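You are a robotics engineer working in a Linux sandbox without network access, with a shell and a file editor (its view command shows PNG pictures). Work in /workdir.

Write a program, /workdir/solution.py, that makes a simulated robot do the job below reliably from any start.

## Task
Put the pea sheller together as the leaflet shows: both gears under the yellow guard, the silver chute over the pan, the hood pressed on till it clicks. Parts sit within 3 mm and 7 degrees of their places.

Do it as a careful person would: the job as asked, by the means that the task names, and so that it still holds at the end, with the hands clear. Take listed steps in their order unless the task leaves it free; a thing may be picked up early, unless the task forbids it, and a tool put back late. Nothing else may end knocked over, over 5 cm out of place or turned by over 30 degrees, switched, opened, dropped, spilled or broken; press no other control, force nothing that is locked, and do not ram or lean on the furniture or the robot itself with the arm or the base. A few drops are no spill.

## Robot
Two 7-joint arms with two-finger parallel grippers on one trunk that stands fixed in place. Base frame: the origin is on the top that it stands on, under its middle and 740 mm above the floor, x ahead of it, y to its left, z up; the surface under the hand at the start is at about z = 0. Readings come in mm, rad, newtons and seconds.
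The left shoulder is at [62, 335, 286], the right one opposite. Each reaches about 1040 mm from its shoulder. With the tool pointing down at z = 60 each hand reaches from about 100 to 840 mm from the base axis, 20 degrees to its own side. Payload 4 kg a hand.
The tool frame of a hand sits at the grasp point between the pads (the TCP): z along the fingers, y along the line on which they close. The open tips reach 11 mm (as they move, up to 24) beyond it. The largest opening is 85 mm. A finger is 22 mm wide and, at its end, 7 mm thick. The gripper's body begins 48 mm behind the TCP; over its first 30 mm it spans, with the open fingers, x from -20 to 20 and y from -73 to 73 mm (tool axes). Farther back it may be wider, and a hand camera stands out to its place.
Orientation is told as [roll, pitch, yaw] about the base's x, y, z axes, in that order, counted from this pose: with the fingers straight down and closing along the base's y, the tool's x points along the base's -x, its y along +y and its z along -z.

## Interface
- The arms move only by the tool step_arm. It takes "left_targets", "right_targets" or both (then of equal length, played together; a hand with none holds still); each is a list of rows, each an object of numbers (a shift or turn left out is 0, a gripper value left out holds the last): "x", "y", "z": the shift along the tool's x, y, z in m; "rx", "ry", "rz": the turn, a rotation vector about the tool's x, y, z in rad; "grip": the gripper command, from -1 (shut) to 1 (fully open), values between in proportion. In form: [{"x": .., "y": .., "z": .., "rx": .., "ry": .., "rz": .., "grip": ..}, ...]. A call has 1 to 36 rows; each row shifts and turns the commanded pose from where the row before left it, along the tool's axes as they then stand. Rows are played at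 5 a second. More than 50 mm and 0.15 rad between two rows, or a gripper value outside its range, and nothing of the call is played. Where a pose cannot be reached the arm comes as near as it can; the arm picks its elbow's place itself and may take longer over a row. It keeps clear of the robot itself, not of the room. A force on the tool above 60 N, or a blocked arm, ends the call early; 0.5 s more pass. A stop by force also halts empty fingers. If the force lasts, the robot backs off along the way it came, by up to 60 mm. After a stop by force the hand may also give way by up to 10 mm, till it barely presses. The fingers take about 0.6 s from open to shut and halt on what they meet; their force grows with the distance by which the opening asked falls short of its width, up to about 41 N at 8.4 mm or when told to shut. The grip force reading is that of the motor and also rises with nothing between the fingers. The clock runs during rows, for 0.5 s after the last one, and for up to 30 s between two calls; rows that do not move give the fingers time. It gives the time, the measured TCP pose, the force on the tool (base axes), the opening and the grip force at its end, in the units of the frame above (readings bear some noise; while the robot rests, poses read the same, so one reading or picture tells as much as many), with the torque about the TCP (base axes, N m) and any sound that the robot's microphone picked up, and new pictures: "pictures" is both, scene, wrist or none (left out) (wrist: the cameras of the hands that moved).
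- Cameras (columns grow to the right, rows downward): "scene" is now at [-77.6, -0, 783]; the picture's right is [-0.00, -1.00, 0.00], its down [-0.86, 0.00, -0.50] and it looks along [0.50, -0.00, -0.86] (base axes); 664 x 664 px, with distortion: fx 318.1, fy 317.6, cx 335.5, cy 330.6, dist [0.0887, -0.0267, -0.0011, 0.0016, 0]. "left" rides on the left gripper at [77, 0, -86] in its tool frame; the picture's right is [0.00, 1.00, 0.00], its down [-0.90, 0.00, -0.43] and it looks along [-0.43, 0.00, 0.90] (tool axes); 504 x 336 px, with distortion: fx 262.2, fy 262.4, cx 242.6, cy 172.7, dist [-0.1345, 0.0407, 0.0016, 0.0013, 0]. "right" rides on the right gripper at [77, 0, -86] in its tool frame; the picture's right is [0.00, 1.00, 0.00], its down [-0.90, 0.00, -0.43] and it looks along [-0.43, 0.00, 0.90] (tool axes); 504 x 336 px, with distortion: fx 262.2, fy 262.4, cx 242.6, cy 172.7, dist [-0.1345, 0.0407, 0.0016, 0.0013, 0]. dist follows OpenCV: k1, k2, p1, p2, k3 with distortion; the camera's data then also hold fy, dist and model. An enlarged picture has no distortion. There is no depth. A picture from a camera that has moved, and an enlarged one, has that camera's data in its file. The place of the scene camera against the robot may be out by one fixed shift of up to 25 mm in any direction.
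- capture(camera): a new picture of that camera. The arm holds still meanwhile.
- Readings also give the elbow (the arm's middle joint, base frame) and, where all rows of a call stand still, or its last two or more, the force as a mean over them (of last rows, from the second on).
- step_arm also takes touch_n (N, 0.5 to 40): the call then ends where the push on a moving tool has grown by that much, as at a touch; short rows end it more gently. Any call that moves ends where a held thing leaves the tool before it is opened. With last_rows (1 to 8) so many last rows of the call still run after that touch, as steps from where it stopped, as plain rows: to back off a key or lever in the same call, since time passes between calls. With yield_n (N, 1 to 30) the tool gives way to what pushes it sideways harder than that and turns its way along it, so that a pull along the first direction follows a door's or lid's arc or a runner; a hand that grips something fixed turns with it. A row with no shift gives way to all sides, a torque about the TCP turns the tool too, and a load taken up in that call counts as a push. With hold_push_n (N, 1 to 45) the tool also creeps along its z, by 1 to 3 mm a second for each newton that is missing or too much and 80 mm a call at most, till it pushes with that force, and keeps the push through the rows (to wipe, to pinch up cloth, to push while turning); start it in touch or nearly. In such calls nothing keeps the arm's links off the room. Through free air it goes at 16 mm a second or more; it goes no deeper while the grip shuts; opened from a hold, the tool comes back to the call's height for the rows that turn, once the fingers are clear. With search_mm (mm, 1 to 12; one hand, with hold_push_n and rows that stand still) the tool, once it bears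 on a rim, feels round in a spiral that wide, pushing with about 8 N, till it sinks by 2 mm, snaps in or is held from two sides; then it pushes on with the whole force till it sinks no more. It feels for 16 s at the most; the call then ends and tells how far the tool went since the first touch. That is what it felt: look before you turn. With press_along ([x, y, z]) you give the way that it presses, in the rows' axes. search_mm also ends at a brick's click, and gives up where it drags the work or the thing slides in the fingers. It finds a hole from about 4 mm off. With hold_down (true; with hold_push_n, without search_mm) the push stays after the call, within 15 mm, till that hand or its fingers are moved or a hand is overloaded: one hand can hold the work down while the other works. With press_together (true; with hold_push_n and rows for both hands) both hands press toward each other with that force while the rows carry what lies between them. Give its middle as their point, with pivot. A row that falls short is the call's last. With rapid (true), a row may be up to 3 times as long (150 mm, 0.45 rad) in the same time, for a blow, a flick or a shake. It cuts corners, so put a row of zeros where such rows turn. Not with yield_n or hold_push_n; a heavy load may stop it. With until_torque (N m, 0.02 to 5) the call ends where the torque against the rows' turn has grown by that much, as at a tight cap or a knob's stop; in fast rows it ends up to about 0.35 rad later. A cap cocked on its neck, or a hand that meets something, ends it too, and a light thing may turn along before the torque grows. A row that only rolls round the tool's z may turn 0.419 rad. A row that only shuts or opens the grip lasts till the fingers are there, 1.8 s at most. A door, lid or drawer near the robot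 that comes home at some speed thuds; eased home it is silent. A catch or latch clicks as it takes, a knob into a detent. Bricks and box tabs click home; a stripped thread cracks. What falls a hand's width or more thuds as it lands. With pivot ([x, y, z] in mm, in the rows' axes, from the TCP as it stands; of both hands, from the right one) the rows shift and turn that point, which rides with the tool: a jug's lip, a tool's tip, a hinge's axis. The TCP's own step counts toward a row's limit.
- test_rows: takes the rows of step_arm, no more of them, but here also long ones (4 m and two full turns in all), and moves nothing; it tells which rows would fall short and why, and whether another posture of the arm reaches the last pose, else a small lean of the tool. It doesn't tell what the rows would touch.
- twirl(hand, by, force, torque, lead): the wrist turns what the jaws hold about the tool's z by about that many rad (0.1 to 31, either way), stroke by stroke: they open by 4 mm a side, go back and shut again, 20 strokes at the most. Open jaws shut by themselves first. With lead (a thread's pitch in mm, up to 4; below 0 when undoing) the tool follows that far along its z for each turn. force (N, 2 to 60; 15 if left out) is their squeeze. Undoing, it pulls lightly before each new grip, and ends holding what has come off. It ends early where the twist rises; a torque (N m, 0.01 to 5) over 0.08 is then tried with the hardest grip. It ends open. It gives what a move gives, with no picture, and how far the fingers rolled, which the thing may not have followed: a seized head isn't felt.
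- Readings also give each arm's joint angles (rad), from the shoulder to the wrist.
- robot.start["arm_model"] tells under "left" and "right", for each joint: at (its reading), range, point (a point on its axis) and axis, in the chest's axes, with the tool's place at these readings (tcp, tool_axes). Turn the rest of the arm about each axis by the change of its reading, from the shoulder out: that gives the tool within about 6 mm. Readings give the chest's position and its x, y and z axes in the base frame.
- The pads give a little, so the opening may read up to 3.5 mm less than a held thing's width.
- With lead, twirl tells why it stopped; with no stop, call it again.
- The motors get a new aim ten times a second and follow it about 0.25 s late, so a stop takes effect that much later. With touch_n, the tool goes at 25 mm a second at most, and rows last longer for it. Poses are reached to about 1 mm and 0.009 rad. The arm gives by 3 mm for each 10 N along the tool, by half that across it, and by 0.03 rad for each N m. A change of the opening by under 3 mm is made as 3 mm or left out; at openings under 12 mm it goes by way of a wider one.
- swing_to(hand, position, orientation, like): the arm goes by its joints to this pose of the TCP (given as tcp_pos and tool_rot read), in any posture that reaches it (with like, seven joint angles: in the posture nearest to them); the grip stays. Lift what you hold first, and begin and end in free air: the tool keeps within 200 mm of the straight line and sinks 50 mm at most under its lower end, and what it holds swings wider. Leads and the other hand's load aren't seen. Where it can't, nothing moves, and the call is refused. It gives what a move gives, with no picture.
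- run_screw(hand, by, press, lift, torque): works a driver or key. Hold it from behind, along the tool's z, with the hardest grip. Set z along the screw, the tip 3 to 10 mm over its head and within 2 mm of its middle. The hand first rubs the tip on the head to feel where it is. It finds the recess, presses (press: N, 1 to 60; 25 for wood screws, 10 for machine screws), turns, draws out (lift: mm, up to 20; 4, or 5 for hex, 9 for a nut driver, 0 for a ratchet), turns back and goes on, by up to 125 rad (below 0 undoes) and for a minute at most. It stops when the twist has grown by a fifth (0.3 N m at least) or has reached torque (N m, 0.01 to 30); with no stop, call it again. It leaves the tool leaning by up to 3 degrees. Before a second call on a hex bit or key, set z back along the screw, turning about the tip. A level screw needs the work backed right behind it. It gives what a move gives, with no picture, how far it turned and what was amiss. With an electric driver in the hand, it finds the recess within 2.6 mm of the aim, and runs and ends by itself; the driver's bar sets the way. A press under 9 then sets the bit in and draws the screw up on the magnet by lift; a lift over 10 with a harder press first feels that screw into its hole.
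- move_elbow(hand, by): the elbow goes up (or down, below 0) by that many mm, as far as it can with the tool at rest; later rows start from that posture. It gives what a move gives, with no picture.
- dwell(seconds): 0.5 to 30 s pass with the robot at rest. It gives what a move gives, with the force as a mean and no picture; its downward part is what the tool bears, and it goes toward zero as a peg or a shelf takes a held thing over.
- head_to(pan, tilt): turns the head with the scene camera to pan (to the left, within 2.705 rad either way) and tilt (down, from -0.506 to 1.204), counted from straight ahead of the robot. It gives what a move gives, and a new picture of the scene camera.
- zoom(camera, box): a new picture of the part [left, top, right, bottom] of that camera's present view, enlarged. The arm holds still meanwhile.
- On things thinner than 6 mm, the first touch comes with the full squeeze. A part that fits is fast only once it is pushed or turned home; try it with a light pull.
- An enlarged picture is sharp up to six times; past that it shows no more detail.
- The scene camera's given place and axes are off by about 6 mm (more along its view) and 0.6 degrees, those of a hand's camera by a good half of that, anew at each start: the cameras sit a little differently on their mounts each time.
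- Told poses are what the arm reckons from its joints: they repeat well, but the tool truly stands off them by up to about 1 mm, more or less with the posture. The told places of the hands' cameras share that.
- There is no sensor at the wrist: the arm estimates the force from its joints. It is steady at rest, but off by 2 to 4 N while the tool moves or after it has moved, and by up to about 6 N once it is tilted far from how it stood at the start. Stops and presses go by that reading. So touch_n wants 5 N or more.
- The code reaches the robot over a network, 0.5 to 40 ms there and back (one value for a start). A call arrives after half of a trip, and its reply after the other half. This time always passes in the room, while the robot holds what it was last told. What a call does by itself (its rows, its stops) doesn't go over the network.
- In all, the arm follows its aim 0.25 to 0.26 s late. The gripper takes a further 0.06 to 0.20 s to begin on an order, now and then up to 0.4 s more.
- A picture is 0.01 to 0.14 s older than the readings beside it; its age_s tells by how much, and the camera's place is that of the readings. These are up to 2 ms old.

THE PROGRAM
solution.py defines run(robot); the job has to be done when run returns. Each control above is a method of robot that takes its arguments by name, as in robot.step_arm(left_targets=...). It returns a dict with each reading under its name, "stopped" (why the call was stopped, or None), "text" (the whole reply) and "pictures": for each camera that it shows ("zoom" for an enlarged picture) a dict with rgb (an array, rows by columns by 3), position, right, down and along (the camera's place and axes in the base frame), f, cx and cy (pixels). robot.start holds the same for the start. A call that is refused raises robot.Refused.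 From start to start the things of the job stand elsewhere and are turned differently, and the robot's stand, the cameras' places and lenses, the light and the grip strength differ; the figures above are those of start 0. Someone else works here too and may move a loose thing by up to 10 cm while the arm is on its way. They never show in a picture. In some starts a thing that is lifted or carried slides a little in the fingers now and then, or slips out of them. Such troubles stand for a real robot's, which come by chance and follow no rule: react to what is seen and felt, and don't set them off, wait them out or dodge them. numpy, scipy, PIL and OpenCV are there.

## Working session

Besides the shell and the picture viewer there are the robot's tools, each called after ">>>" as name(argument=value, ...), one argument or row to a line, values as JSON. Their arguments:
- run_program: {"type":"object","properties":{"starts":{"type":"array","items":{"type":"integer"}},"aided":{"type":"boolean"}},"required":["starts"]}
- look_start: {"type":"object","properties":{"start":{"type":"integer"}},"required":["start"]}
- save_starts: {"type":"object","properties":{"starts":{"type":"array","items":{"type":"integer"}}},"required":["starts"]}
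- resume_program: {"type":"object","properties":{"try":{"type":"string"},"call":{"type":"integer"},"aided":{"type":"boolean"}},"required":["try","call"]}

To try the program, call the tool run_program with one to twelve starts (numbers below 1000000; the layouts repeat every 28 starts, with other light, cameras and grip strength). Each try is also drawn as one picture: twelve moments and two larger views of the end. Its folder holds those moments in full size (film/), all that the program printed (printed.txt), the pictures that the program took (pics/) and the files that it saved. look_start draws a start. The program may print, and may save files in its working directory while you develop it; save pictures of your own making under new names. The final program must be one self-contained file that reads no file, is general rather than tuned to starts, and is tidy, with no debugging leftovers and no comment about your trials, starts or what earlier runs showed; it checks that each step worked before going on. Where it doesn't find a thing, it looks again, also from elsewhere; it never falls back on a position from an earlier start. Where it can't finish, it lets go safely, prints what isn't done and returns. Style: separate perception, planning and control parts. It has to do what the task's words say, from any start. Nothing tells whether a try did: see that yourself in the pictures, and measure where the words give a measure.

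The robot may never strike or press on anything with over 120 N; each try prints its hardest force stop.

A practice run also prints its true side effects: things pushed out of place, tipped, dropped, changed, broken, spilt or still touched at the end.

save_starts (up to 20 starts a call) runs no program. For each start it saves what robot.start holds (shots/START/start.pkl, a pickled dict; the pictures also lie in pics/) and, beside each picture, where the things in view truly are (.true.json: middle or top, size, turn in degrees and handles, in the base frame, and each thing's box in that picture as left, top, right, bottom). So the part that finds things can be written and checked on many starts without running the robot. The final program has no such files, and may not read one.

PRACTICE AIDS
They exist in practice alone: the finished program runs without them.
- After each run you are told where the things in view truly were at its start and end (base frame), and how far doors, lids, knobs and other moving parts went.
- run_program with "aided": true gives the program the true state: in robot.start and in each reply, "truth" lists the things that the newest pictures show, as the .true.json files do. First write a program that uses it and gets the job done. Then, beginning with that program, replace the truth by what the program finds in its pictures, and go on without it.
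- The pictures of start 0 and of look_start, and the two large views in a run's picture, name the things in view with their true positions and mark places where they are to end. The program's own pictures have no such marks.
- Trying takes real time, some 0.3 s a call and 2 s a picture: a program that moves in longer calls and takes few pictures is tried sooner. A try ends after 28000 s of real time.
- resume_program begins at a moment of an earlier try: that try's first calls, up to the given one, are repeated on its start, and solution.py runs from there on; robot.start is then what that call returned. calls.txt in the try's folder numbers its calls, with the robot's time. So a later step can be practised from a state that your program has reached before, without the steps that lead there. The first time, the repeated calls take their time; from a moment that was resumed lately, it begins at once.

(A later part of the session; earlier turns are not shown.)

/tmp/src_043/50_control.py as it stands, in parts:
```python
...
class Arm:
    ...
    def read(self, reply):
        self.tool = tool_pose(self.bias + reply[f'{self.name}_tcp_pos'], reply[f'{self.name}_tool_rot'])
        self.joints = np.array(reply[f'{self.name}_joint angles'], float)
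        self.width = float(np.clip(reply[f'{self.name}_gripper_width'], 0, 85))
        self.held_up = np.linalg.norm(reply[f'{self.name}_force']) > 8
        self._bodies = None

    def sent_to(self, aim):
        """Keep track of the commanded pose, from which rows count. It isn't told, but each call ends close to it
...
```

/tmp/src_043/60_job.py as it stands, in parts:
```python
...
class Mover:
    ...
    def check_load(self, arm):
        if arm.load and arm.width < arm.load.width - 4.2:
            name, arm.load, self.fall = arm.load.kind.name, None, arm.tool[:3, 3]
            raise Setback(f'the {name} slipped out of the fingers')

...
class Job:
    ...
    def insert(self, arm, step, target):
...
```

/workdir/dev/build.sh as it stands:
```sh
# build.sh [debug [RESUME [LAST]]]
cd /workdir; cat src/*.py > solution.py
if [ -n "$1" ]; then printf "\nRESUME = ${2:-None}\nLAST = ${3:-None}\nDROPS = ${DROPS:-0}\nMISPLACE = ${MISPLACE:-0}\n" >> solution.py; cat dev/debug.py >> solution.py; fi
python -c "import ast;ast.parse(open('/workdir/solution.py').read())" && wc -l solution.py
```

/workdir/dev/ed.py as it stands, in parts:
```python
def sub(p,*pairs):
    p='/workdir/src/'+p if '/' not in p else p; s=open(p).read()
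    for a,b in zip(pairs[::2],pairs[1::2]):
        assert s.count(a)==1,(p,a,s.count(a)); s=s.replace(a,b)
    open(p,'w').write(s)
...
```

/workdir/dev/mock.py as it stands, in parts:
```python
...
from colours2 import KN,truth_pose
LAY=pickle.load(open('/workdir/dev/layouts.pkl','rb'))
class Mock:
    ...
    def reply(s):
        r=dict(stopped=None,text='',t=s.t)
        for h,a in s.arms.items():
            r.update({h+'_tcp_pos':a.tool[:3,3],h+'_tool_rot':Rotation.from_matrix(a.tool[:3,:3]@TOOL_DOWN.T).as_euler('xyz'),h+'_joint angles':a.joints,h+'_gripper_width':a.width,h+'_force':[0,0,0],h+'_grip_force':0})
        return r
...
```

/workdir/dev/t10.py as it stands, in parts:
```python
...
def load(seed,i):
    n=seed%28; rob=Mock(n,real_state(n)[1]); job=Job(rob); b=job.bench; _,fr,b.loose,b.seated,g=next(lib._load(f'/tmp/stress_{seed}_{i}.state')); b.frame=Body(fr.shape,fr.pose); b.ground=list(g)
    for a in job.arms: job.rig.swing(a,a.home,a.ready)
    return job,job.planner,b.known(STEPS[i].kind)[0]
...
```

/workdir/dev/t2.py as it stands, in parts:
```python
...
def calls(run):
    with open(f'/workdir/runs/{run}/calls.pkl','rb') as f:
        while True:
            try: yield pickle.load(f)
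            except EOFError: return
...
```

```bash
cd /workdir; python - <<'E'
import pickle
f=open('runs/043_start300/calls.pkl','rb')
while True:
    try: n,name,kw,r=pickle.load(f)
    except EOFError: break
    if n in (94,98,99): print(n,name,r['text'][:700],'\n')
E
sed -n '/#106 /,/==== 3 /p' runs/043_start300/log.txt | grep -v "EXTRA" | cut -c1-170 | head -30; grep -l "fell short" runs/0[234]*/log.txt | wc -l; grep -h -B3 "fell short" runs/0[34]*/log.txt runs/02[2-9]*/log.txt| grep "travel.*False" | cut -c1-130
```

```text
94 test_rows right hand would fall short: row 2, 3, 4, 5, 6, 7, 8, 9 (row 2: the arm would meet the other arm; short by 144.0 mm and 0.209 rad; another posture of the arm reaches the last pose) 

98 step_arm t: 170.9
left_tcp_pos: [481.3, 285.8, 521.7]
left_tool_rot: [-0.288, -0.003, 1.469]
left_force: [0.8, -1.0, 1.8]
left_mean force: [0.82, -1.0, 1.77]
left_ft_torque: [0.15, 0.12, 0.2]
left_gripper_width: 26.4
left_grip_force: 0.0
left_joint angles: [0.127, 0.099, 0.028, 1.1, 0.002, 1.653, 1.571]
left_elbow: [101.9, 330.0, 704.0]
right_tcp_pos: [481.4, -285.8, 521.9]
right_tool_rot: [0.295, 0.0, -1.468]
right_force: [-0.1, -0.9, -1.2]
right_mean force: [-0.02, -0.95, -1.28]
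right_ft_torque: [-0.07, 0.02, -0.08]
right_gripper_width: 40.9
right_grip_force: 0.2
right_joint angles: [0.007, 0.101, -0.112, 1.101, 0.016, 1.646, 1.56]
right_elbow: [101.9, -335.0, 705.0]
right joints allow a turn about 

99 step_arm t: 175.4
left_tcp_pos: [481.3, 285.8, 521.7]
left_tool_rot: [-0.289, -0.003, 1.469]
left_force: [0.3, -0.6, 1.7]
left_ft_torque: [0.1, 0.07, 0.2]
left_gripper_width: 26.4
left_grip_force: 0.0
left_joint angles: [0.127, 0.099, 0.028, 1.1, 0.002, 1.653, 1.571]
left_elbow: [101.9, 330.0, 704.0]
right_tcp_pos: [26.4, 206.5, 256.5]
right_tool_rot: [0.0, -0.002, -0.524]
right_force: [-1.0, 0.5, -0.5]
right_ft_torque: [-0.15, -0.25, -0.14]
right_gripper_width: 40.9
right_grip_force: 0.0
right_joint angles: [1.281, 0.679, -0.696, 1.199, 0.422, 1.405, 0.686]
right_elbow: [140.9, -82.1, 616.1]
right hand out of reach, approached as far as the arm can: row 20 (row 20: the arm would meet the other arm;  

 180.6 #106    overview None
 180.6 #106    locate_near frame 0.76 shown 0.88 at [244.81 -90.88  73.81]  moved 0.1
 180.6 #106    discover_leaflet [ 573.94 -386.6     0.  ] -1.51 
 180.6 #106    discover missing {}
 180.6 #106    discover missing {}
 180.6 #107    test: right hand would fall short: row 4, 5, 6 (row 4: the arm would meet the other arm; short by 138.0 mm and 0.0 rad; another posture of the arm reaches 
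 180.6 #108    test: right hand would fall short: row 4, 5, 6 (row 4: the arm would meet the other arm; short by 138.0 mm and 0.0 rad; another posture of the arm reaches 
 180.6 #109    test: right hand would fall short: row 5, 6, 7 (row 5: the arm would meet the other arm; short by 138.0 mm and 0.0 rad; another posture of the arm reaches 
 180.6 #110    test: right hand would fall short: row 5, 6, 7 (row 5: the arm would meet the other arm; short by 138.0 mm and 0.0 rad; another posture of the arm reaches 
 180.6 #111    test: right hand would fall short: row 6, 7, 8 (row 6: the arm would meet the other arm; short by 137.0 mm and 0.0 rad; another posture of the arm reaches 
 180.6 #112    test: right hand would fall short: row 6, 7, 8 (row 6: the arm would meet the other arm; short by 137.0 mm and 0.0 rad; another posture of the arm reaches 
 180.6 #113    test: right hand would fall short: row 7, 8, 9 (row 7: the arm would meet the other arm; short by 137.0 mm and 0.0 rad; another posture of the arm reaches 
 180.6 #114    test: right hand would fall short: row 7, 8, 9 (row 7: the arm would meet the other arm; short by 137.0 mm and 0.0 rad; another posture of the arm reaches 
 180.6 #115    test: right hand would fall short: row 4, 5, 6 (row 4: the arm would meet the other arm; short by 138.0 mm and 0.0 rad; another posture of the arm reaches 
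 180.6 #116    test: right hand would fall short: row 4, 5, 6 (row 4: the arm would meet the other arm; short by 138.0 mm and 0.0 rad; another posture of the arm reaches 
 180.6 #117    test: right hand would fall short: row 5, 6, 7 (row 5: the arm would meet the other arm; short by 138.0 mm and 0.0 rad; another posture of the arm reaches 
 180.6 #118    test: right hand would fall short: row 5, 6, 7 (row 5: the arm would meet the other arm; short by 138.0 mm and 0.0 rad; another posture of the arm reaches 
 180.6 #119    test: right hand would fall short: row 6, 7, 8, 9 (row 6: the arm would meet the other arm; short by 137.0 mm and 0.0 rad; another posture of the arm reach
 180.6 #120    test: right hand would fall short: row 6, 7, 8 (row 6: the arm would meet the other arm; short by 137.0 mm and 0.0 rad; another posture of the arm reaches 
 180.6 #121    test: right hand would fall short: row 7, 8, 9, 10 (row 7: the arm would meet the other arm; short by 137.0 mm and 0.0 rad; another posture of the arm reac
 180.6 #122    test: right hand would fall short: row 7, 8, 9 (row 7: the arm would meet the other arm; short by 137.0 mm and 0.0 rad; another posture of the arm reaches 
 193.1 #124    travel right True to [ 44.46 194.62 117.2 ] off [-0.14  0.13 -0.2 ] 0.2 w 40.9
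 193.1 #125    locate_afresh bronze bearing 0.89 shown 1.00 at [ 27.49 205.23   7.  ]  moved 0.8 turned 0
 193.1 #126    test: right hand would fall short: row 3 (row 3: the arm would meet the other arm; short by 36.0 mm and 0.0 rad; another posture of the arm reaches the las
 193.1 #127    test: right hand would fall short: row 3 (row 3: the arm would meet the other arm; short by 154.0 mm and 0.0 rad; another posture of the arm reaches the la
 193.1 #128    test: right hand would fall short: row 3, 4, 5 (row 3: the arm would meet the other arm; short by 139.0 mm and 0.0 rad; another posture of the arm reaches 
 193.1 #129    test: right hand would fall short: row 3, 4, 5 (row 3: the arm would meet the other arm; short by 139.0 mm and 0.0 rad; another posture of the arm reaches 
 193.1 #130    test: right hand would fall short: row 3 (row 3: the arm would meet the other arm; short by 36.0 mm and 0.0 rad; another posture of the arm reaches the las
 193.1 #131    test: right hand would fall short: row 3, 4 (row 3: the arm would meet the other arm; short by 154.0 mm and 0.0 rad; another posture of the arm reaches the
 193.1 #132    test: right hand would fall short: row 3, 4, 5 (row 3: the arm would meet the other arm; short by 139.0 mm and 0.0 rad; another posture of the arm reaches 
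7
 671.0 #349    travel left False to [  51.55 -193.72  126.23] off [  0.54   0.28 154.47] 0.3 w 77.9
 411.2 #234    travel left False to [ 394.5  -149.83   61.32] off [-33.7  -47.37 102.68] 10.2 w 0.0
 414.8 #236    travel left False to [409.21  89.6  522.  ] off [-3.71 -8.3  -5.7 ] 1.4 w 0.0
 148.6 #88     travel right False to [438.98 -96.73  74.09] off [  9.82 -36.36 131.91] 1.3 w 52.9
 175.4 #99     travel right False to [ 26.77 204.82 117.2 ] off [ -0.05   1.14 139.3 ] 0.1 w 40.9
 510.5 #315    travel left False to [472.17 144.91  53.73] off [ -1.31  -6.92 154.37] 71.9 w 18.9
 244.5 #155    travel left False to [ 590.83 -207.77   58.91] off [ 1.03 -3.08 10.09] 1.4 w 68.0
 245.5 #158    travel left False to [ 590.83 -207.77   58.91] off [ 1.63 -4.68  9.29] 1.4 w 68.4
 246.4 #161    travel left False to [ 590.83 -207.77   58.91] off [ -2.67   7.32 -19.31] 2.9 w 68.0
```

```bash
cd /workdir; python - <<'E'
import sys; sys.path.insert(0,'/workdir/dev')
from ed import *
sub('50_control.py','''        self._bodies = None

    def sent_to''','''        self.emptied = 'left the tool' in str(reply.get('stopped'))
        self._bodies = None

    def sent_to''')
sub('60_job.py','if arm.load and arm.width < arm.load.width - 4.2:','if arm.load and (arm.emptied or arm.width < arm.load.width - 4.2):')
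E
grep -n "squeeze" src/*.py | cut -c1-170; sh dev/build.sh debug
```

```text
src/20_kit.py:120:    squeeze: float = 9.0            # how much narrower than the part the jaws are set
src/20_kit.py:212:           (np.eye(4), HALF_TURN), squeeze=5)
src/20_kit.py:230:             (Pinch((0, 0, 58), Y, 41.7, (7,), (0, 8)), Pinch((0, 0, 64), X, 23.7, (9,), (0, 10), cost=2)), squeeze=6)
src/20_kit.py:236:            (np.eye(4), HALF_TURN), squeeze=12)
src/60_job.py:396:        self.rig.set_jaws(arm, max(width - thing.kind.squeeze, .3))
3140 solution.py
```

>>> run_program(
  starts=[304,305,306,307,308,309,310,311,312,313,314,315],
)

```text
start 304: the program ran to its end; ended at 567 s after 359 calls; force stops 0; side effects: none; picture: runs/044_start304/film.png
truly, at the start (base frame, mm): pea pan middle [895.0, -21.0, 17.0], turned 174.0 degrees; bronze bearing middle [564.0, -220.0, 7.0], turned -113.0 degrees; bronze bearing middle [236.0, -141.0, 7.0], turned 131.0 degrees; nylon bearing middle [165.0, -229.0, 13.0], turned -83.0 degrees; nylon bearing middle [293.0, -7.0, 13.0], turned -159.0 degrees; pressure block middle [441.0, 162.0, 10.0], turned 163.0 degrees; pressure block middle [532.0, 103.0, 10.0], turned 46.0 degrees; crank roller middle [871.0, -134.0, 11.0], turned 5.0 degrees; plain roller middle [919.0, 97.0, 13.0], turned 37.0 degrees; feed chute middle [269.0, 81.0, 23.0], turned -8.0 degrees; hull chute middle [378.0, -343.0, 18.0], turned -166.0 degrees; gear guard middle [137.0, 50.0, 38.0], turned -166.0 degrees; roller hood middle [667.0, 89.0, 16.0], turned 149.0 degrees
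truly, at the end (base frame, mm): pea pan middle [490.0, -98.0, 35.0], turned 179.0 degrees; bronze bearing middle [444.0, -30.0, 93.0], turned 180.0 degrees; bronze bearing middle [536.0, -30.0, 93.0], turned 180.0 degrees; nylon bearing middle [536.0, -30.0, 113.0], turned 0.0 degrees; nylon bearing middle [444.0, -30.0, 113.0], turned 180.0 degrees; pressure block middle [444.0, -30.0, 137.0], turned 180.0 degrees; pressure block middle [536.0, -30.0, 137.0], turned 0.0 degrees; crank roller middle [508.0, -30.0, 74.0], turned 0.0 degrees; plain roller middle [481.0, -30.0, 126.0], turned 0.0 degrees; feed chute middle [490.0, -85.0, 107.0], turned 0.0 degrees; hull chute middle [490.0, 25.0, 102.0], turned 0.0 degrees; gear guard middle [419.0, -30.0, 110.0], turned 0.0 degrees; roller hood middle [490.0, -30.0, 154.0], turned -180.0 degrees

start 305: the program ran to its end; ended at 499 s after 305 calls; force stops 0; side effects: none; picture: runs/044_start305/film.png
truly, at the start (base frame, mm): pea pan middle [557.0, 88.0, 17.0], turned 0.0 degrees; bronze bearing middle [356.0, 92.0, 7.0], turned -65.0 degrees; bronze bearing middle [354.0, 211.0, 7.0], turned 60.0 degrees; nylon bearing middle [401.0, -238.0, 13.0], turned -75.0 degrees; nylon bearing middle [233.0, 124.0, 13.0], turned 45.0 degrees; pressure block middle [467.0, -230.0, 10.0], turned -111.0 degrees; pressure block middle [219.0, -151.0, 10.0], turned 117.0 degrees; crank roller middle [767.0, -179.0, 11.0], turned 18.0 degrees; plain roller middle [546.0, -119.0, 17.0], turned 128.0 degrees; feed chute middle [54.0, -131.0, 23.0], turned -101.0 degrees; hull chute middle [187.0, -36.0, 18.0], turned -16.0 degrees; gear guard middle [325.0, -179.0, 38.0], turned 53.0 degrees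; roller hood middle [830.0, -23.0, 16.0], turned 146.0 degrees; roller rest middle [590.0, -22.0, 14.0], turned 18.0 degrees
truly, at the end (base frame, mm): pea pan middle [391.0, -97.0, 35.0], turned 0.0 degrees; bronze bearing middle [436.0, -30.0, 93.0], turned 0.0 degrees; bronze bearing middle [344.0, -30.0, 93.0], turned 0.0 degrees; nylon bearing middle [344.0, -30.0, 113.0], turned 0.0 degrees; pressure block middle [344.0, -30.0, 137.0], turned 180.0 degrees; crank roller middle [408.0, -30.0, 74.0], turned 0.0 degrees; plain roller middle [382.0, -30.0, 126.0], turned 0.0 degrees; feed chute middle [390.0, -85.0, 107.0], turned 0.0 degrees; hull chute middle [390.0, 25.0, 102.0], turned 0.0 degrees; gear guard middle [319.0, -30.0, 110.0], turned 0.0 degrees; roller hood middle [390.0, -30.0, 154.0], turned 180.0 degrees

start 306: the program ran to its end; ended at 534 s after 331 calls; force stops 0; side effects: none; picture: runs/044_start306/film.png
truly, at the start (base frame, mm): pea pan middle [354.0, -206.0, 17.0], turned 0.0 degrees; bronze bearing middle [536.0, -198.0, 7.0], turned -134.0 degrees; bronze bearing middle [319.0, 8.0, 7.0], turned 75.0 degrees; nylon bearing middle [337.0, 206.0, 13.0], turned 43.0 degrees; nylon bearing middle [282.0, 69.0, 13.0], turned 81.0 degrees; pressure block middle [190.0, -43.0, 10.0], turned -17.0 degrees; pressure block middle [540.0, 78.0, 10.0], turned 91.0 degrees; crank roller middle [859.0, -128.0, 11.0], turned -7.0 degrees; plain roller middle [778.0, 114.0, 13.0], turned -103.0 degrees; feed chute middle [168.0, 203.0, 23.0], turned -63.0 degrees; hull chute middle [206.0, -296.0, 18.0], turned 125.0 degrees; gear guard middle [274.0, -110.0, 38.0], turned -159.0 degrees; roller hood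 middle [660.0, -170.0, 16.0], turned 74.0 degrees
truly, at the end (base frame, mm): pea pan middle [491.0, -97.0, 35.0], turned 0.0 degrees; bronze bearing middle [444.0, -30.0, 93.0], turned -180.0 degrees; bronze bearing middle [536.0, -30.0, 93.0], turned 0.0 degrees; nylon bearing middle [444.0, -30.0, 113.0], turned 0.0 degrees; nylon bearing middle [536.0, -30.0, 113.0], turned 0.0 degrees; pressure block middle [536.0, -29.0, 137.0], turned 180.0 degrees; crank roller middle [506.0, -30.0, 74.0], turned 0.0 degrees; plain roller middle [482.0, -29.0, 126.0], turned 0.0 degrees; feed chute middle [490.0, -85.0, 107.0], turned 0.0 degrees; hull chute middle [490.0, 25.0, 102.0], turned 0.0 degrees; gear guard middle [419.0, -30.0, 110.0], turned 0.0 degrees; roller hood middle [490.0, -30.0, 154.0], turned 0.0 degrees

start 307: the program ran to its end; ended at 493 s after 315 calls; force stops 0; side effects: none; picture: runs/044_start307/film.png
truly, at the start (base frame, mm): pea pan middle [374.0, 153.0, 17.0], turned 55.0 degrees; bronze bearing middle [464.0, -287.0, 7.0], turned -58.0 degrees; bronze bearing middle [181.0, -131.0, 7.0], turned 109.0 degrees; nylon bearing middle [541.0, -206.0, 13.0], turned 93.0 degrees; nylon bearing middle [475.0, -226.0, 13.0], turned -98.0 degrees; pressure block middle [502.0, 120.0, 10.0], turned 135.0 degrees; pressure block middle [321.0, -1.0, 10.0], turned 55.0 degrees; crank roller middle [859.0, -209.0, 11.0], turned 3.0 degrees; plain roller middle [702.0, -179.0, 13.0], turned 100.0 degrees; feed chute middle [252.0, 226.0, 23.0], turned -174.0 degrees; hull chute middle [223.0, 98.0, 18.0], turned -95.0 degrees; gear guard middle [473.0, 63.0, 38.0], turned 106.0 degrees; roller hood middle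 [793.0, 97.0, 16.0], turned 22.0 degrees
truly, at the end (base frame, mm): pea pan middle [489.0, -99.0, 35.0], turned 0.0 degrees; bronze bearing middle [444.0, -30.0, 93.0], turned 0.0 degrees; nylon bearing middle [536.0, -30.0, 113.0], turned 180.0 degrees; nylon bearing middle [444.0, -30.0, 113.0], turned 180.0 degrees; pressure block middle [536.0, -30.0, 137.0], turned 179.0 degrees; pressure block middle [444.0, -30.0, 137.0], turned 0.0 degrees; crank roller middle [507.0, -30.0, 74.0], turned 0.0 degrees; plain roller middle [482.0, -30.0, 126.0], turned 0.0 degrees; feed chute middle [490.0, -85.0, 107.0], turned 0.0 degrees; hull chute middle [490.0, 25.0, 102.0], turned 0.0 degrees; gear guard middle [419.0, -30.0, 110.0], turned 0.0 degrees; roller hood middle [490.0, -30.0, 154.0], turned 0.0 degrees

start 308: the program ran to its end; ended at 984 s after 510 calls; force stops 0; side effects: none; picture: runs/044_start308/film.png
truly, at the start (base frame, mm): pea pan middle [522.0, -221.0, 17.0], turned 130.0 degrees; bronze bearing middle [198.0, 190.0, 7.0], turned -35.0 degrees; bronze bearing middle [215.0, -317.0, 7.0], turned 159.0 degrees; nylon bearing middle [217.0, -201.0, 13.0], turned 136.0 degrees; nylon bearing middle [443.0, 103.0, 13.0], turned -175.0 degrees; pressure block middle [282.0, 46.0, 10.0], turned -125.0 degrees; pressure block middle [401.0, -182.0, 10.0], turned 64.0 degrees; crank roller middle [782.0, -137.0, 11.0], turned -3.0 degrees; plain roller middle [730.0, 36.0, 16.0], turned 77.0 degrees; feed chute middle [309.0, 134.0, 23.0], turned 171.0 degrees; hull chute middle [278.0, -45.0, 18.0], turned 4.0 degrees; gear guard middle [129.0, -202.0, 38.0], turned -29.0 degrees; roller hood middle [921.0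, 75.0, 16.0], turned 137.0 degrees
truly, at the end (base frame, mm): pea pan middle [490.0, -98.0, 35.0], turned -180.0 degrees; bronze bearing middle [536.0, -30.0, 93.0], turned -180.0 degrees; bronze bearing middle [444.0, -30.0, 93.0], turned -180.0 degrees; nylon bearing middle [536.0, -30.0, 113.0], turned 180.0 degrees; nylon bearing middle [444.0, -30.0, 113.0], turned -180.0 degrees; pressure block middle [536.0, -30.0, 137.0], turned 0.0 degrees; pressure block middle [444.0, -30.0, 137.0], turned 0.0 degrees; crank roller middle [508.0, -30.0, 74.0], turned 0.0 degrees; plain roller middle [482.0, -30.0, 126.0], turned 0.0 degrees; feed chute middle [490.0, -85.0, 107.0], turned 0.0 degrees; hull chute middle [490.0, 25.0, 102.0], turned 0.0 degrees; gear guard middle [419.0, -30.0, 110.0], turned 0.0 degrees; roller hood middle [490.0, -30.0, 154.0], turned 180.0 degrees

start 309: the program ran to its end; ended at 594 s after 368 calls; force stops 0; side effects: none; picture: runs/044_start309/film.png
truly, at the start (base frame, mm): pea pan middle [307.0, 151.0, 17.0], turned -75.0 degrees; bronze bearing middle [342.0, -256.0, 7.0], turned -114.0 degrees; bronze bearing middle [132.0, -28.0, 7.0], turned -97.0 degrees; nylon bearing middle [228.0, -53.0, 13.0], turned -55.0 degrees; nylon bearing middle [525.0, -154.0, 13.0], turned 42.0 degrees; pressure block middle [139.0, -80.0, 10.0], turned -132.0 degrees; pressure block middle [284.0, -212.0, 10.0], turned -53.0 degrees; crank roller middle [675.0, -226.0, 11.0], turned 9.0 degrees; plain roller middle [543.0, -40.0, 13.0], turned -113.0 degrees; feed chute middle [62.0, -175.0, 23.0], turned -11.0 degrees; hull chute middle [28.0, 128.0, 18.0], turned 117.0 degrees; gear guard middle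 [196.0, 30.0, 38.0], turned 116.0 degrees; roller hood middle [851.0, -21.0, 16.0], turned 87.0 degrees; leaflet middle [621.0, 311.0, 133.0], turned 4.0 degrees
truly, at the end (base frame, mm): pea pan middle [390.0, -99.0, 35.0], turned 0.0 degrees; bronze bearing middle [344.0, -30.0, 93.0], turned 180.0 degrees; nylon bearing middle [436.0, -30.0, 113.0], turned 0.0 degrees; pressure block middle [344.0, -30.0, 137.0], turned 0.0 degrees; crank roller middle [407.0, -30.0, 74.0], turned 0.0 degrees; plain roller middle [382.0, -30.0, 126.0], turned 0.0 degrees; feed chute middle [390.0, -85.0, 107.0], turned 0.0 degrees; hull chute middle [389.0, 25.0, 106.0], turned 0.0 degrees; gear guard middle [319.0, -30.0, 110.0], turned 0.0 degrees; roller hood middle [390.0, -30.0, 154.0], turned -180.0 degrees

start 310: the program ran to its end; ended at 774 s after 471 calls; force stops 0; side effects: none; picture: runs/044_start310/film.png
truly, at the start (base frame, mm): pea pan middle [666.0, 82.0, 17.0], turned -43.0 degrees; bronze bearing middle [350.0, -207.0, 7.0], turned 143.0 degrees; bronze bearing middle [236.0, 149.0, 7.0], turned -89.0 degrees; nylon bearing middle [443.0, -194.0, 13.0], turned -50.0 degrees; nylon bearing middle [323.0, -278.0, 13.0], turned -57.0 degrees; pressure block middle [571.0, 128.0, 10.0], turned 40.0 degrees; pressure block middle [461.0, 135.0, 10.0], turned 82.0 degrees; crank roller middle [791.0, -118.0, 11.0], turned 0.0 degrees; plain roller middle [741.0, -213.0, 13.0], turned 173.0 degrees; feed chute middle [151.0, -24.0, 23.0], turned -97.0 degrees; hull chute middle [355.0, 154.0, 18.0], turned -106.0 degrees; gear guard middle [24.0, 102.0, 38.0], turned -172.0 degrees; roller hood middle [832.0, 9.0,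 16.0], turned -57.0 degrees
truly, at the end (base frame, mm): pea pan middle [440.0, -98.0, 35.0], turned 0.0 degrees; bronze bearing middle [394.0, -30.0, 93.0], turned 180.0 degrees; bronze bearing middle [486.0, -30.0, 93.0], turned 0.0 degrees; nylon bearing middle [394.0, -30.0, 113.0], turned 0.0 degrees; nylon bearing middle [486.0, -30.0, 113.0], turned 0.0 degrees; pressure block middle [394.0, -30.0, 137.0], turned 0.0 degrees; pressure block middle [486.0, -30.0, 137.0], turned 0.0 degrees; crank roller middle [458.0, -30.0, 74.0], turned 0.0 degrees; plain roller middle [432.0, -30.0, 126.0], turned 0.0 degrees; feed chute middle [441.0, -85.0, 107.0], turned 0.0 degrees; hull chute middle [440.0, 25.0, 102.0], turned 0.0 degrees; gear guard middle [369.0, -30.0, 110.0], turned 0.0 degrees; roller hood middle [440.0, -30.0, 154.0], turned 0.0 degrees

start 311: the program ran to its end; ended at 641 s after 416 calls; force stops 0; side effects: none; picture: runs/044_start311/film.png
truly, at the start (base frame, mm): pea pan middle [675.0, -165.0, 17.0], turned 97.0 degrees; bronze bearing middle [423.0, 131.0, 7.0], turned 151.0 degrees; bronze bearing middle [278.0, 9.0, 7.0], turned 29.0 degrees; nylon bearing middle [510.0, 76.0, 13.0], turned -46.0 degrees; nylon bearing middle [267.0, -318.0, 13.0], turned -114.0 degrees; pressure block middle [452.0, -199.0, 10.0], turned -91.0 degrees; pressure block middle [352.0, 62.0, 10.0], turned -141.0 degrees; crank roller middle [841.0, -93.0, 11.0], turned 0.0 degrees; plain roller middle [809.0, 91.0, 13.0], turned 113.0 degrees; feed chute middle [69.0, -125.0, 23.0], turned -179.0 degrees; hull chute middle [355.0, -241.0, 18.0], turned -12.0 degrees; gear guard middle [135.0, -37.0, 38.0], turned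 -149.0 degrees; roller hood middle [935.0, 45.0, 16.0], turned -18.0 degrees; leaflet middle [711.0, 285.0, 133.0], turned 1.0 degrees
truly, at the end (base frame, mm): pea pan middle [491.0, -98.0, 35.0], turned -180.0 degrees; bronze bearing middle [536.0, -30.0, 93.0], turned -180.0 degrees; bronze bearing middle [444.0, -30.0, 93.0], turned 0.0 degrees; nylon bearing middle [444.0, -30.0, 113.0], turned 0.0 degrees; pressure block middle [536.0, -30.0, 137.0], turned 179.0 degrees; pressure block middle [444.0, -29.0, 137.0], turned -180.0 degrees; crank roller middle [506.0, -30.0, 74.0], turned 0.0 degrees; plain roller middle [482.0, -30.0, 126.0], turned 0.0 degrees; feed chute middle [490.0, -85.0, 107.0], turned 0.0 degrees; hull chute middle [490.0, 25.0, 102.0], turned 0.0 degrees; gear guard middle [419.0, -30.0, 110.0], turned 0.0 degrees; roller hood middle [490.0, -30.0, 154.0], turned 0.0 degrees

start 312: the program ran to its end; ended at 608 s after 395 calls; force stops 0; side effects: none; picture: runs/044_start312/film.png
truly, at the start (base frame, mm): pea pan middle [419.0, -224.0, 17.0], turned 165.0 degrees; bronze bearing middle [501.0, 62.0, 7.0], turned -74.0 degrees; bronze bearing middle [326.0, -145.0, 7.0], turned 91.0 degrees; nylon bearing middle [215.0, -16.0, 13.0], turned -54.0 degrees; nylon bearing middle [228.0, -198.0, 13.0], turned -17.0 degrees; pressure block middle [288.0, 121.0, 10.0], turned 58.0 degrees; pressure block middle [240.0, 182.0, 10.0], turned 105.0 degrees; crank roller middle [863.0, -196.0, 11.0], turned 19.0 degrees; plain roller middle [676.0, -235.0, 13.0], turned -152.0 degrees; feed chute middle [16.0, -110.0, 23.0], turned -19.0 degrees; hull chute middle [380.0, 174.0, 18.0], turned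 -48.0 degrees; gear guard middle [611.0, 117.0, 38.0], turned 51.0 degrees; roller hood middle [860.0, 71.0, 16.0], turned -176.0 degrees
truly, at the end (base frame, mm): pea pan middle [490.0, -97.0, 35.0], turned 180.0 degrees; bronze bearing middle [536.0, -30.0, 93.0], turned 0.0 degrees; bronze bearing middle [444.0, -29.0, 93.0], turned 180.0 degrees; nylon bearing middle [444.0, -30.0, 113.0], turned 0.0 degrees; nylon bearing middle [536.0, -30.0, 113.0], turned 0.0 degrees; pressure block middle [444.0, -30.0, 137.0], turned 0.0 degrees; pressure block middle [536.0, -29.0, 137.0], turned -180.0 degrees; crank roller middle [506.0, -30.0, 74.0], turned 0.0 degrees; plain roller middle [482.0, -30.0, 126.0], turned 0.0 degrees; feed chute middle [490.0, -85.0, 107.0], turned 0.0 degrees; hull chute middle [490.0, 25.0, 102.0], turned 0.0 degrees; gear guard middle [419.0, -29.0, 110.0], turned 0.0 degrees; roller hood middle [490.0, -30.0, 154.0], turned -180.0 degrees

start 313: the program ran to its end; ended at 730 s after 443 calls; force stops 0; side effects: none; picture: runs/044_start313/film.png
truly, at the start (base frame, mm): pea pan middle [521.0, -265.0, 17.0], turned -128.0 degrees; bronze bearing middle [326.0, 176.0, 7.0], turned 47.0 degrees; bronze bearing middle [309.0, 7.0, 7.0], turned -179.0 degrees; nylon bearing middle [516.0, 135.0, 13.0], turned 1.0 degrees; nylon bearing middle [225.0, -106.0, 13.0], turned -125.0 degrees; pressure block middle [569.0, 162.0, 10.0], turned -13.0 degrees; pressure block middle [178.0, 30.0, 10.0], turned -19.0 degrees; crank roller middle [845.0, -247.0, 11.0], turned 18.0 degrees; plain roller middle [756.0, 79.0, 13.0], turned 155.0 degrees; feed chute middle [357.0, -233.0, 23.0], turned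 105.0 degrees; hull chute middle [172.0, 175.0, 18.0], turned 22.0 degrees; gear guard middle [397.0, 66.0, 38.0], turned 67.0 degrees; roller hood middle [909.0, -11.0, 16.0], turned 32.0 degrees; roller rest middle [740.0, -10.0, 14.0], turned 0.0 degrees
truly, at the end (base frame, mm): pea pan middle [490.0, -97.0, 35.0], turned 180.0 degrees; bronze bearing middle [536.0, -30.0, 93.0], turned 0.0 degrees; bronze bearing middle [444.0, -30.0, 93.0], turned 180.0 degrees; nylon bearing middle [444.0, -30.0, 113.0], turned 0.0 degrees; pressure block middle [536.0, -30.0, 137.0], turned -1.0 degrees; crank roller middle [508.0, -30.0, 74.0], turned 0.0 degrees; plain roller middle [482.0, -30.0, 126.0], turned 0.0 degrees; feed chute middle [490.0, -85.0, 107.0], turned 0.0 degrees; hull chute middle [490.0, 25.0, 102.0], turned 0.0 degrees; gear guard middle [419.0, -30.0, 110.0], turned 0.0 degrees; roller hood middle [490.0, -30.0, 154.0], turned 0.0 degrees

start 314: the program ran to its end; ended at 567 s after 351 calls; force stops 0; side effects: none; picture: runs/044_start314/film.png
truly, at the start (base frame, mm): pea pan middle [498.0, -289.0, 17.0], turned -84.0 degrees; bronze bearing middle [170.0, -44.0, 7.0], turned -110.0 degrees; bronze bearing middle [474.0, -203.0, 7.0], turned -156.0 degrees; nylon bearing middle [183.0, -206.0, 13.0], turned 82.0 degrees; nylon bearing middle [468.0, 152.0, 13.0], turned 126.0 degrees; pressure block middle [193.0, 162.0, 10.0], turned 127.0 degrees; pressure block middle [324.0, -190.0, 10.0], turned 38.0 degrees; crank roller middle [760.0, -95.0, 11.0], turned -1.0 degrees; plain roller middle [453.0, 61.0, 13.0], turned -2.0 degrees; feed chute middle [51.0, -190.0, 23.0], turned -77.0 degrees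; hull chute middle [314.0, -24.0, 18.0], turned -162.0 degrees; gear guard middle [196.0, -97.0, 38.0], turned 106.0 degrees; roller hood middle [752.0, -309.0, 16.0], turned 150.0 degrees; roller rest middle [740.0, -10.0, 14.0], turned 0.0 degrees; leaflet middle [796.0, 213.0, 133.0], turned 6.0 degrees
truly, at the end (base frame, mm): pea pan middle [490.0, -98.0, 35.0], turned 0.0 degrees; bronze bearing middle [444.0, -30.0, 93.0], turned -180.0 degrees; nylon bearing middle [444.0, -30.0, 113.0], turned -180.0 degrees; crank roller middle [509.0, -30.0, 74.0], turned 0.0 degrees; plain roller middle [481.0, -30.0, 126.0], turned 0.0 degrees; feed chute middle [490.0, -85.0, 107.0], turned 0.0 degrees; hull chute middle [490.0, 25.0, 102.0], turned 0.0 degrees; gear guard middle [418.0, -30.0, 110.0], turned 0.0 degrees; roller hood middle [490.0, -30.0, 154.0], turned -180.0 degrees

start 315: the program ran to its end; ended at 631 s after 404 calls; force stops 0; side effects: none; picture: runs/044_start315/film.png
truly, at the start (base frame, mm): pea pan middle [459.0, -239.0, 17.0], turned 3.0 degrees; bronze bearing middle [353.0, 21.0, 7.0], turned 75.0 degrees; bronze bearing middle [237.0, 30.0, 7.0], turned 88.0 degrees; nylon bearing middle [285.0, 247.0, 13.0], turned -132.0 degrees; nylon bearing middle [456.0, -52.0, 13.0], turned 139.0 degrees; pressure block middle [319.0, 169.0, 10.0], turned 77.0 degrees; pressure block middle [388.0, 164.0, 10.0], turned -54.0 degrees; crank roller middle [216.0, -404.0, 11.0], turned -81.0 degrees; plain roller middle [383.0, -395.0, 18.0], turned -173.0 degrees; feed chute middle [106.0, 210.0, 23.0], turned -54.0 degrees; hull chute middle [388.0, 240.0, 18.0], turned -174.0 degrees; gear guard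 middle [522.0, 92.0, 38.0], turned 10.0 degrees; roller hood middle [466.0, -504.0, 16.0], turned -84.0 degrees; roller rest middle [324.0, -381.0, 14.0], turned -86.0 degrees; leaflet middle [652.0, -398.0, 133.0], turned -84.0 degrees
truly, at the end (base frame, mm): pea pan middle [251.0, -140.0, 35.0], turned 90.0 degrees; bronze bearing middle [320.0, -186.0, 93.0], turned 90.0 degrees; bronze bearing middle [320.0, -94.0, 93.0], turned 90.0 degrees; nylon bearing middle [320.0, -186.0, 113.0], turned -90.0 degrees; nylon bearing middle [320.0, -94.0, 113.0], turned 90.0 degrees; pressure block middle [320.0, -94.0, 137.0], turned 90.0 degrees; pressure block middle [320.0, -186.0, 137.0], turned -90.0 degrees; crank roller middle [320.0, -156.0, 74.0], turned -90.0 degrees; plain roller middle [320.0, -130.0, 126.0], turned -90.0 degrees; feed chute middle [265.0, -140.0, 107.0], turned -90.0 degrees; hull chute middle [375.0, -140.0, 102.0], turned -90.0 degrees; gear guard middle [320.0, -68.0, 110.0], turned -90.0 degrees; roller hood middle [320.0, -140.0, 154.0], turned -90.0 degrees
```

```bash
cd /workdir; ls runs | tail -15; ls runs/044_start309; grep -n "====" runs/044_start309/log.txt; cat runs/044_start309/printed.txt | tail -20
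```

```text
043_start301
043_start302
043_start303
044_start304
044_start305
044_start306
044_start307
044_start308
044_start309
044_start310
044_start311
044_start312
044_start313
044_start314
044_start315
calls.pkl
calls.txt
cases.pkl
film
film.png
log.txt
pics
printed.txt
solution.py
start.pkl
state0.pkl
state1.pkl
state10.pkl
state11.pkl
state12.pkl
state2.pkl
state3.pkl
state4.pkl
state5.pkl
state6.pkl
state7.pkl
state8.pkl
state9.pkl
34:  60.3 #44  fit ==== 0 pea pan
51: 103.6 #61  fit ==== 1 bronze bearing
72: 136.6 #81  fit ==== 2 bronze bearing
89: 162.8 #97  fit ==== 3 crank roller
106: 198.7 #115 fit ==== 4 nylon bearing
123: 231.7 #133 fit ==== 5 nylon bearing
140: 255.6 #150 fit ==== 6 plain roller
190: 328.6 #196 fit ==== 7 pressure block
207: 352.3 #213 fit ==== 8 pressure block
224: 375.4 #230 fit ==== 9 hull chute
255: 417.0 #254 fit ==== 10 feed chute
321: 518.0 #321 fit ==== 11 gear guard
342: 550.3 #340 fit ==== 12 hood
```

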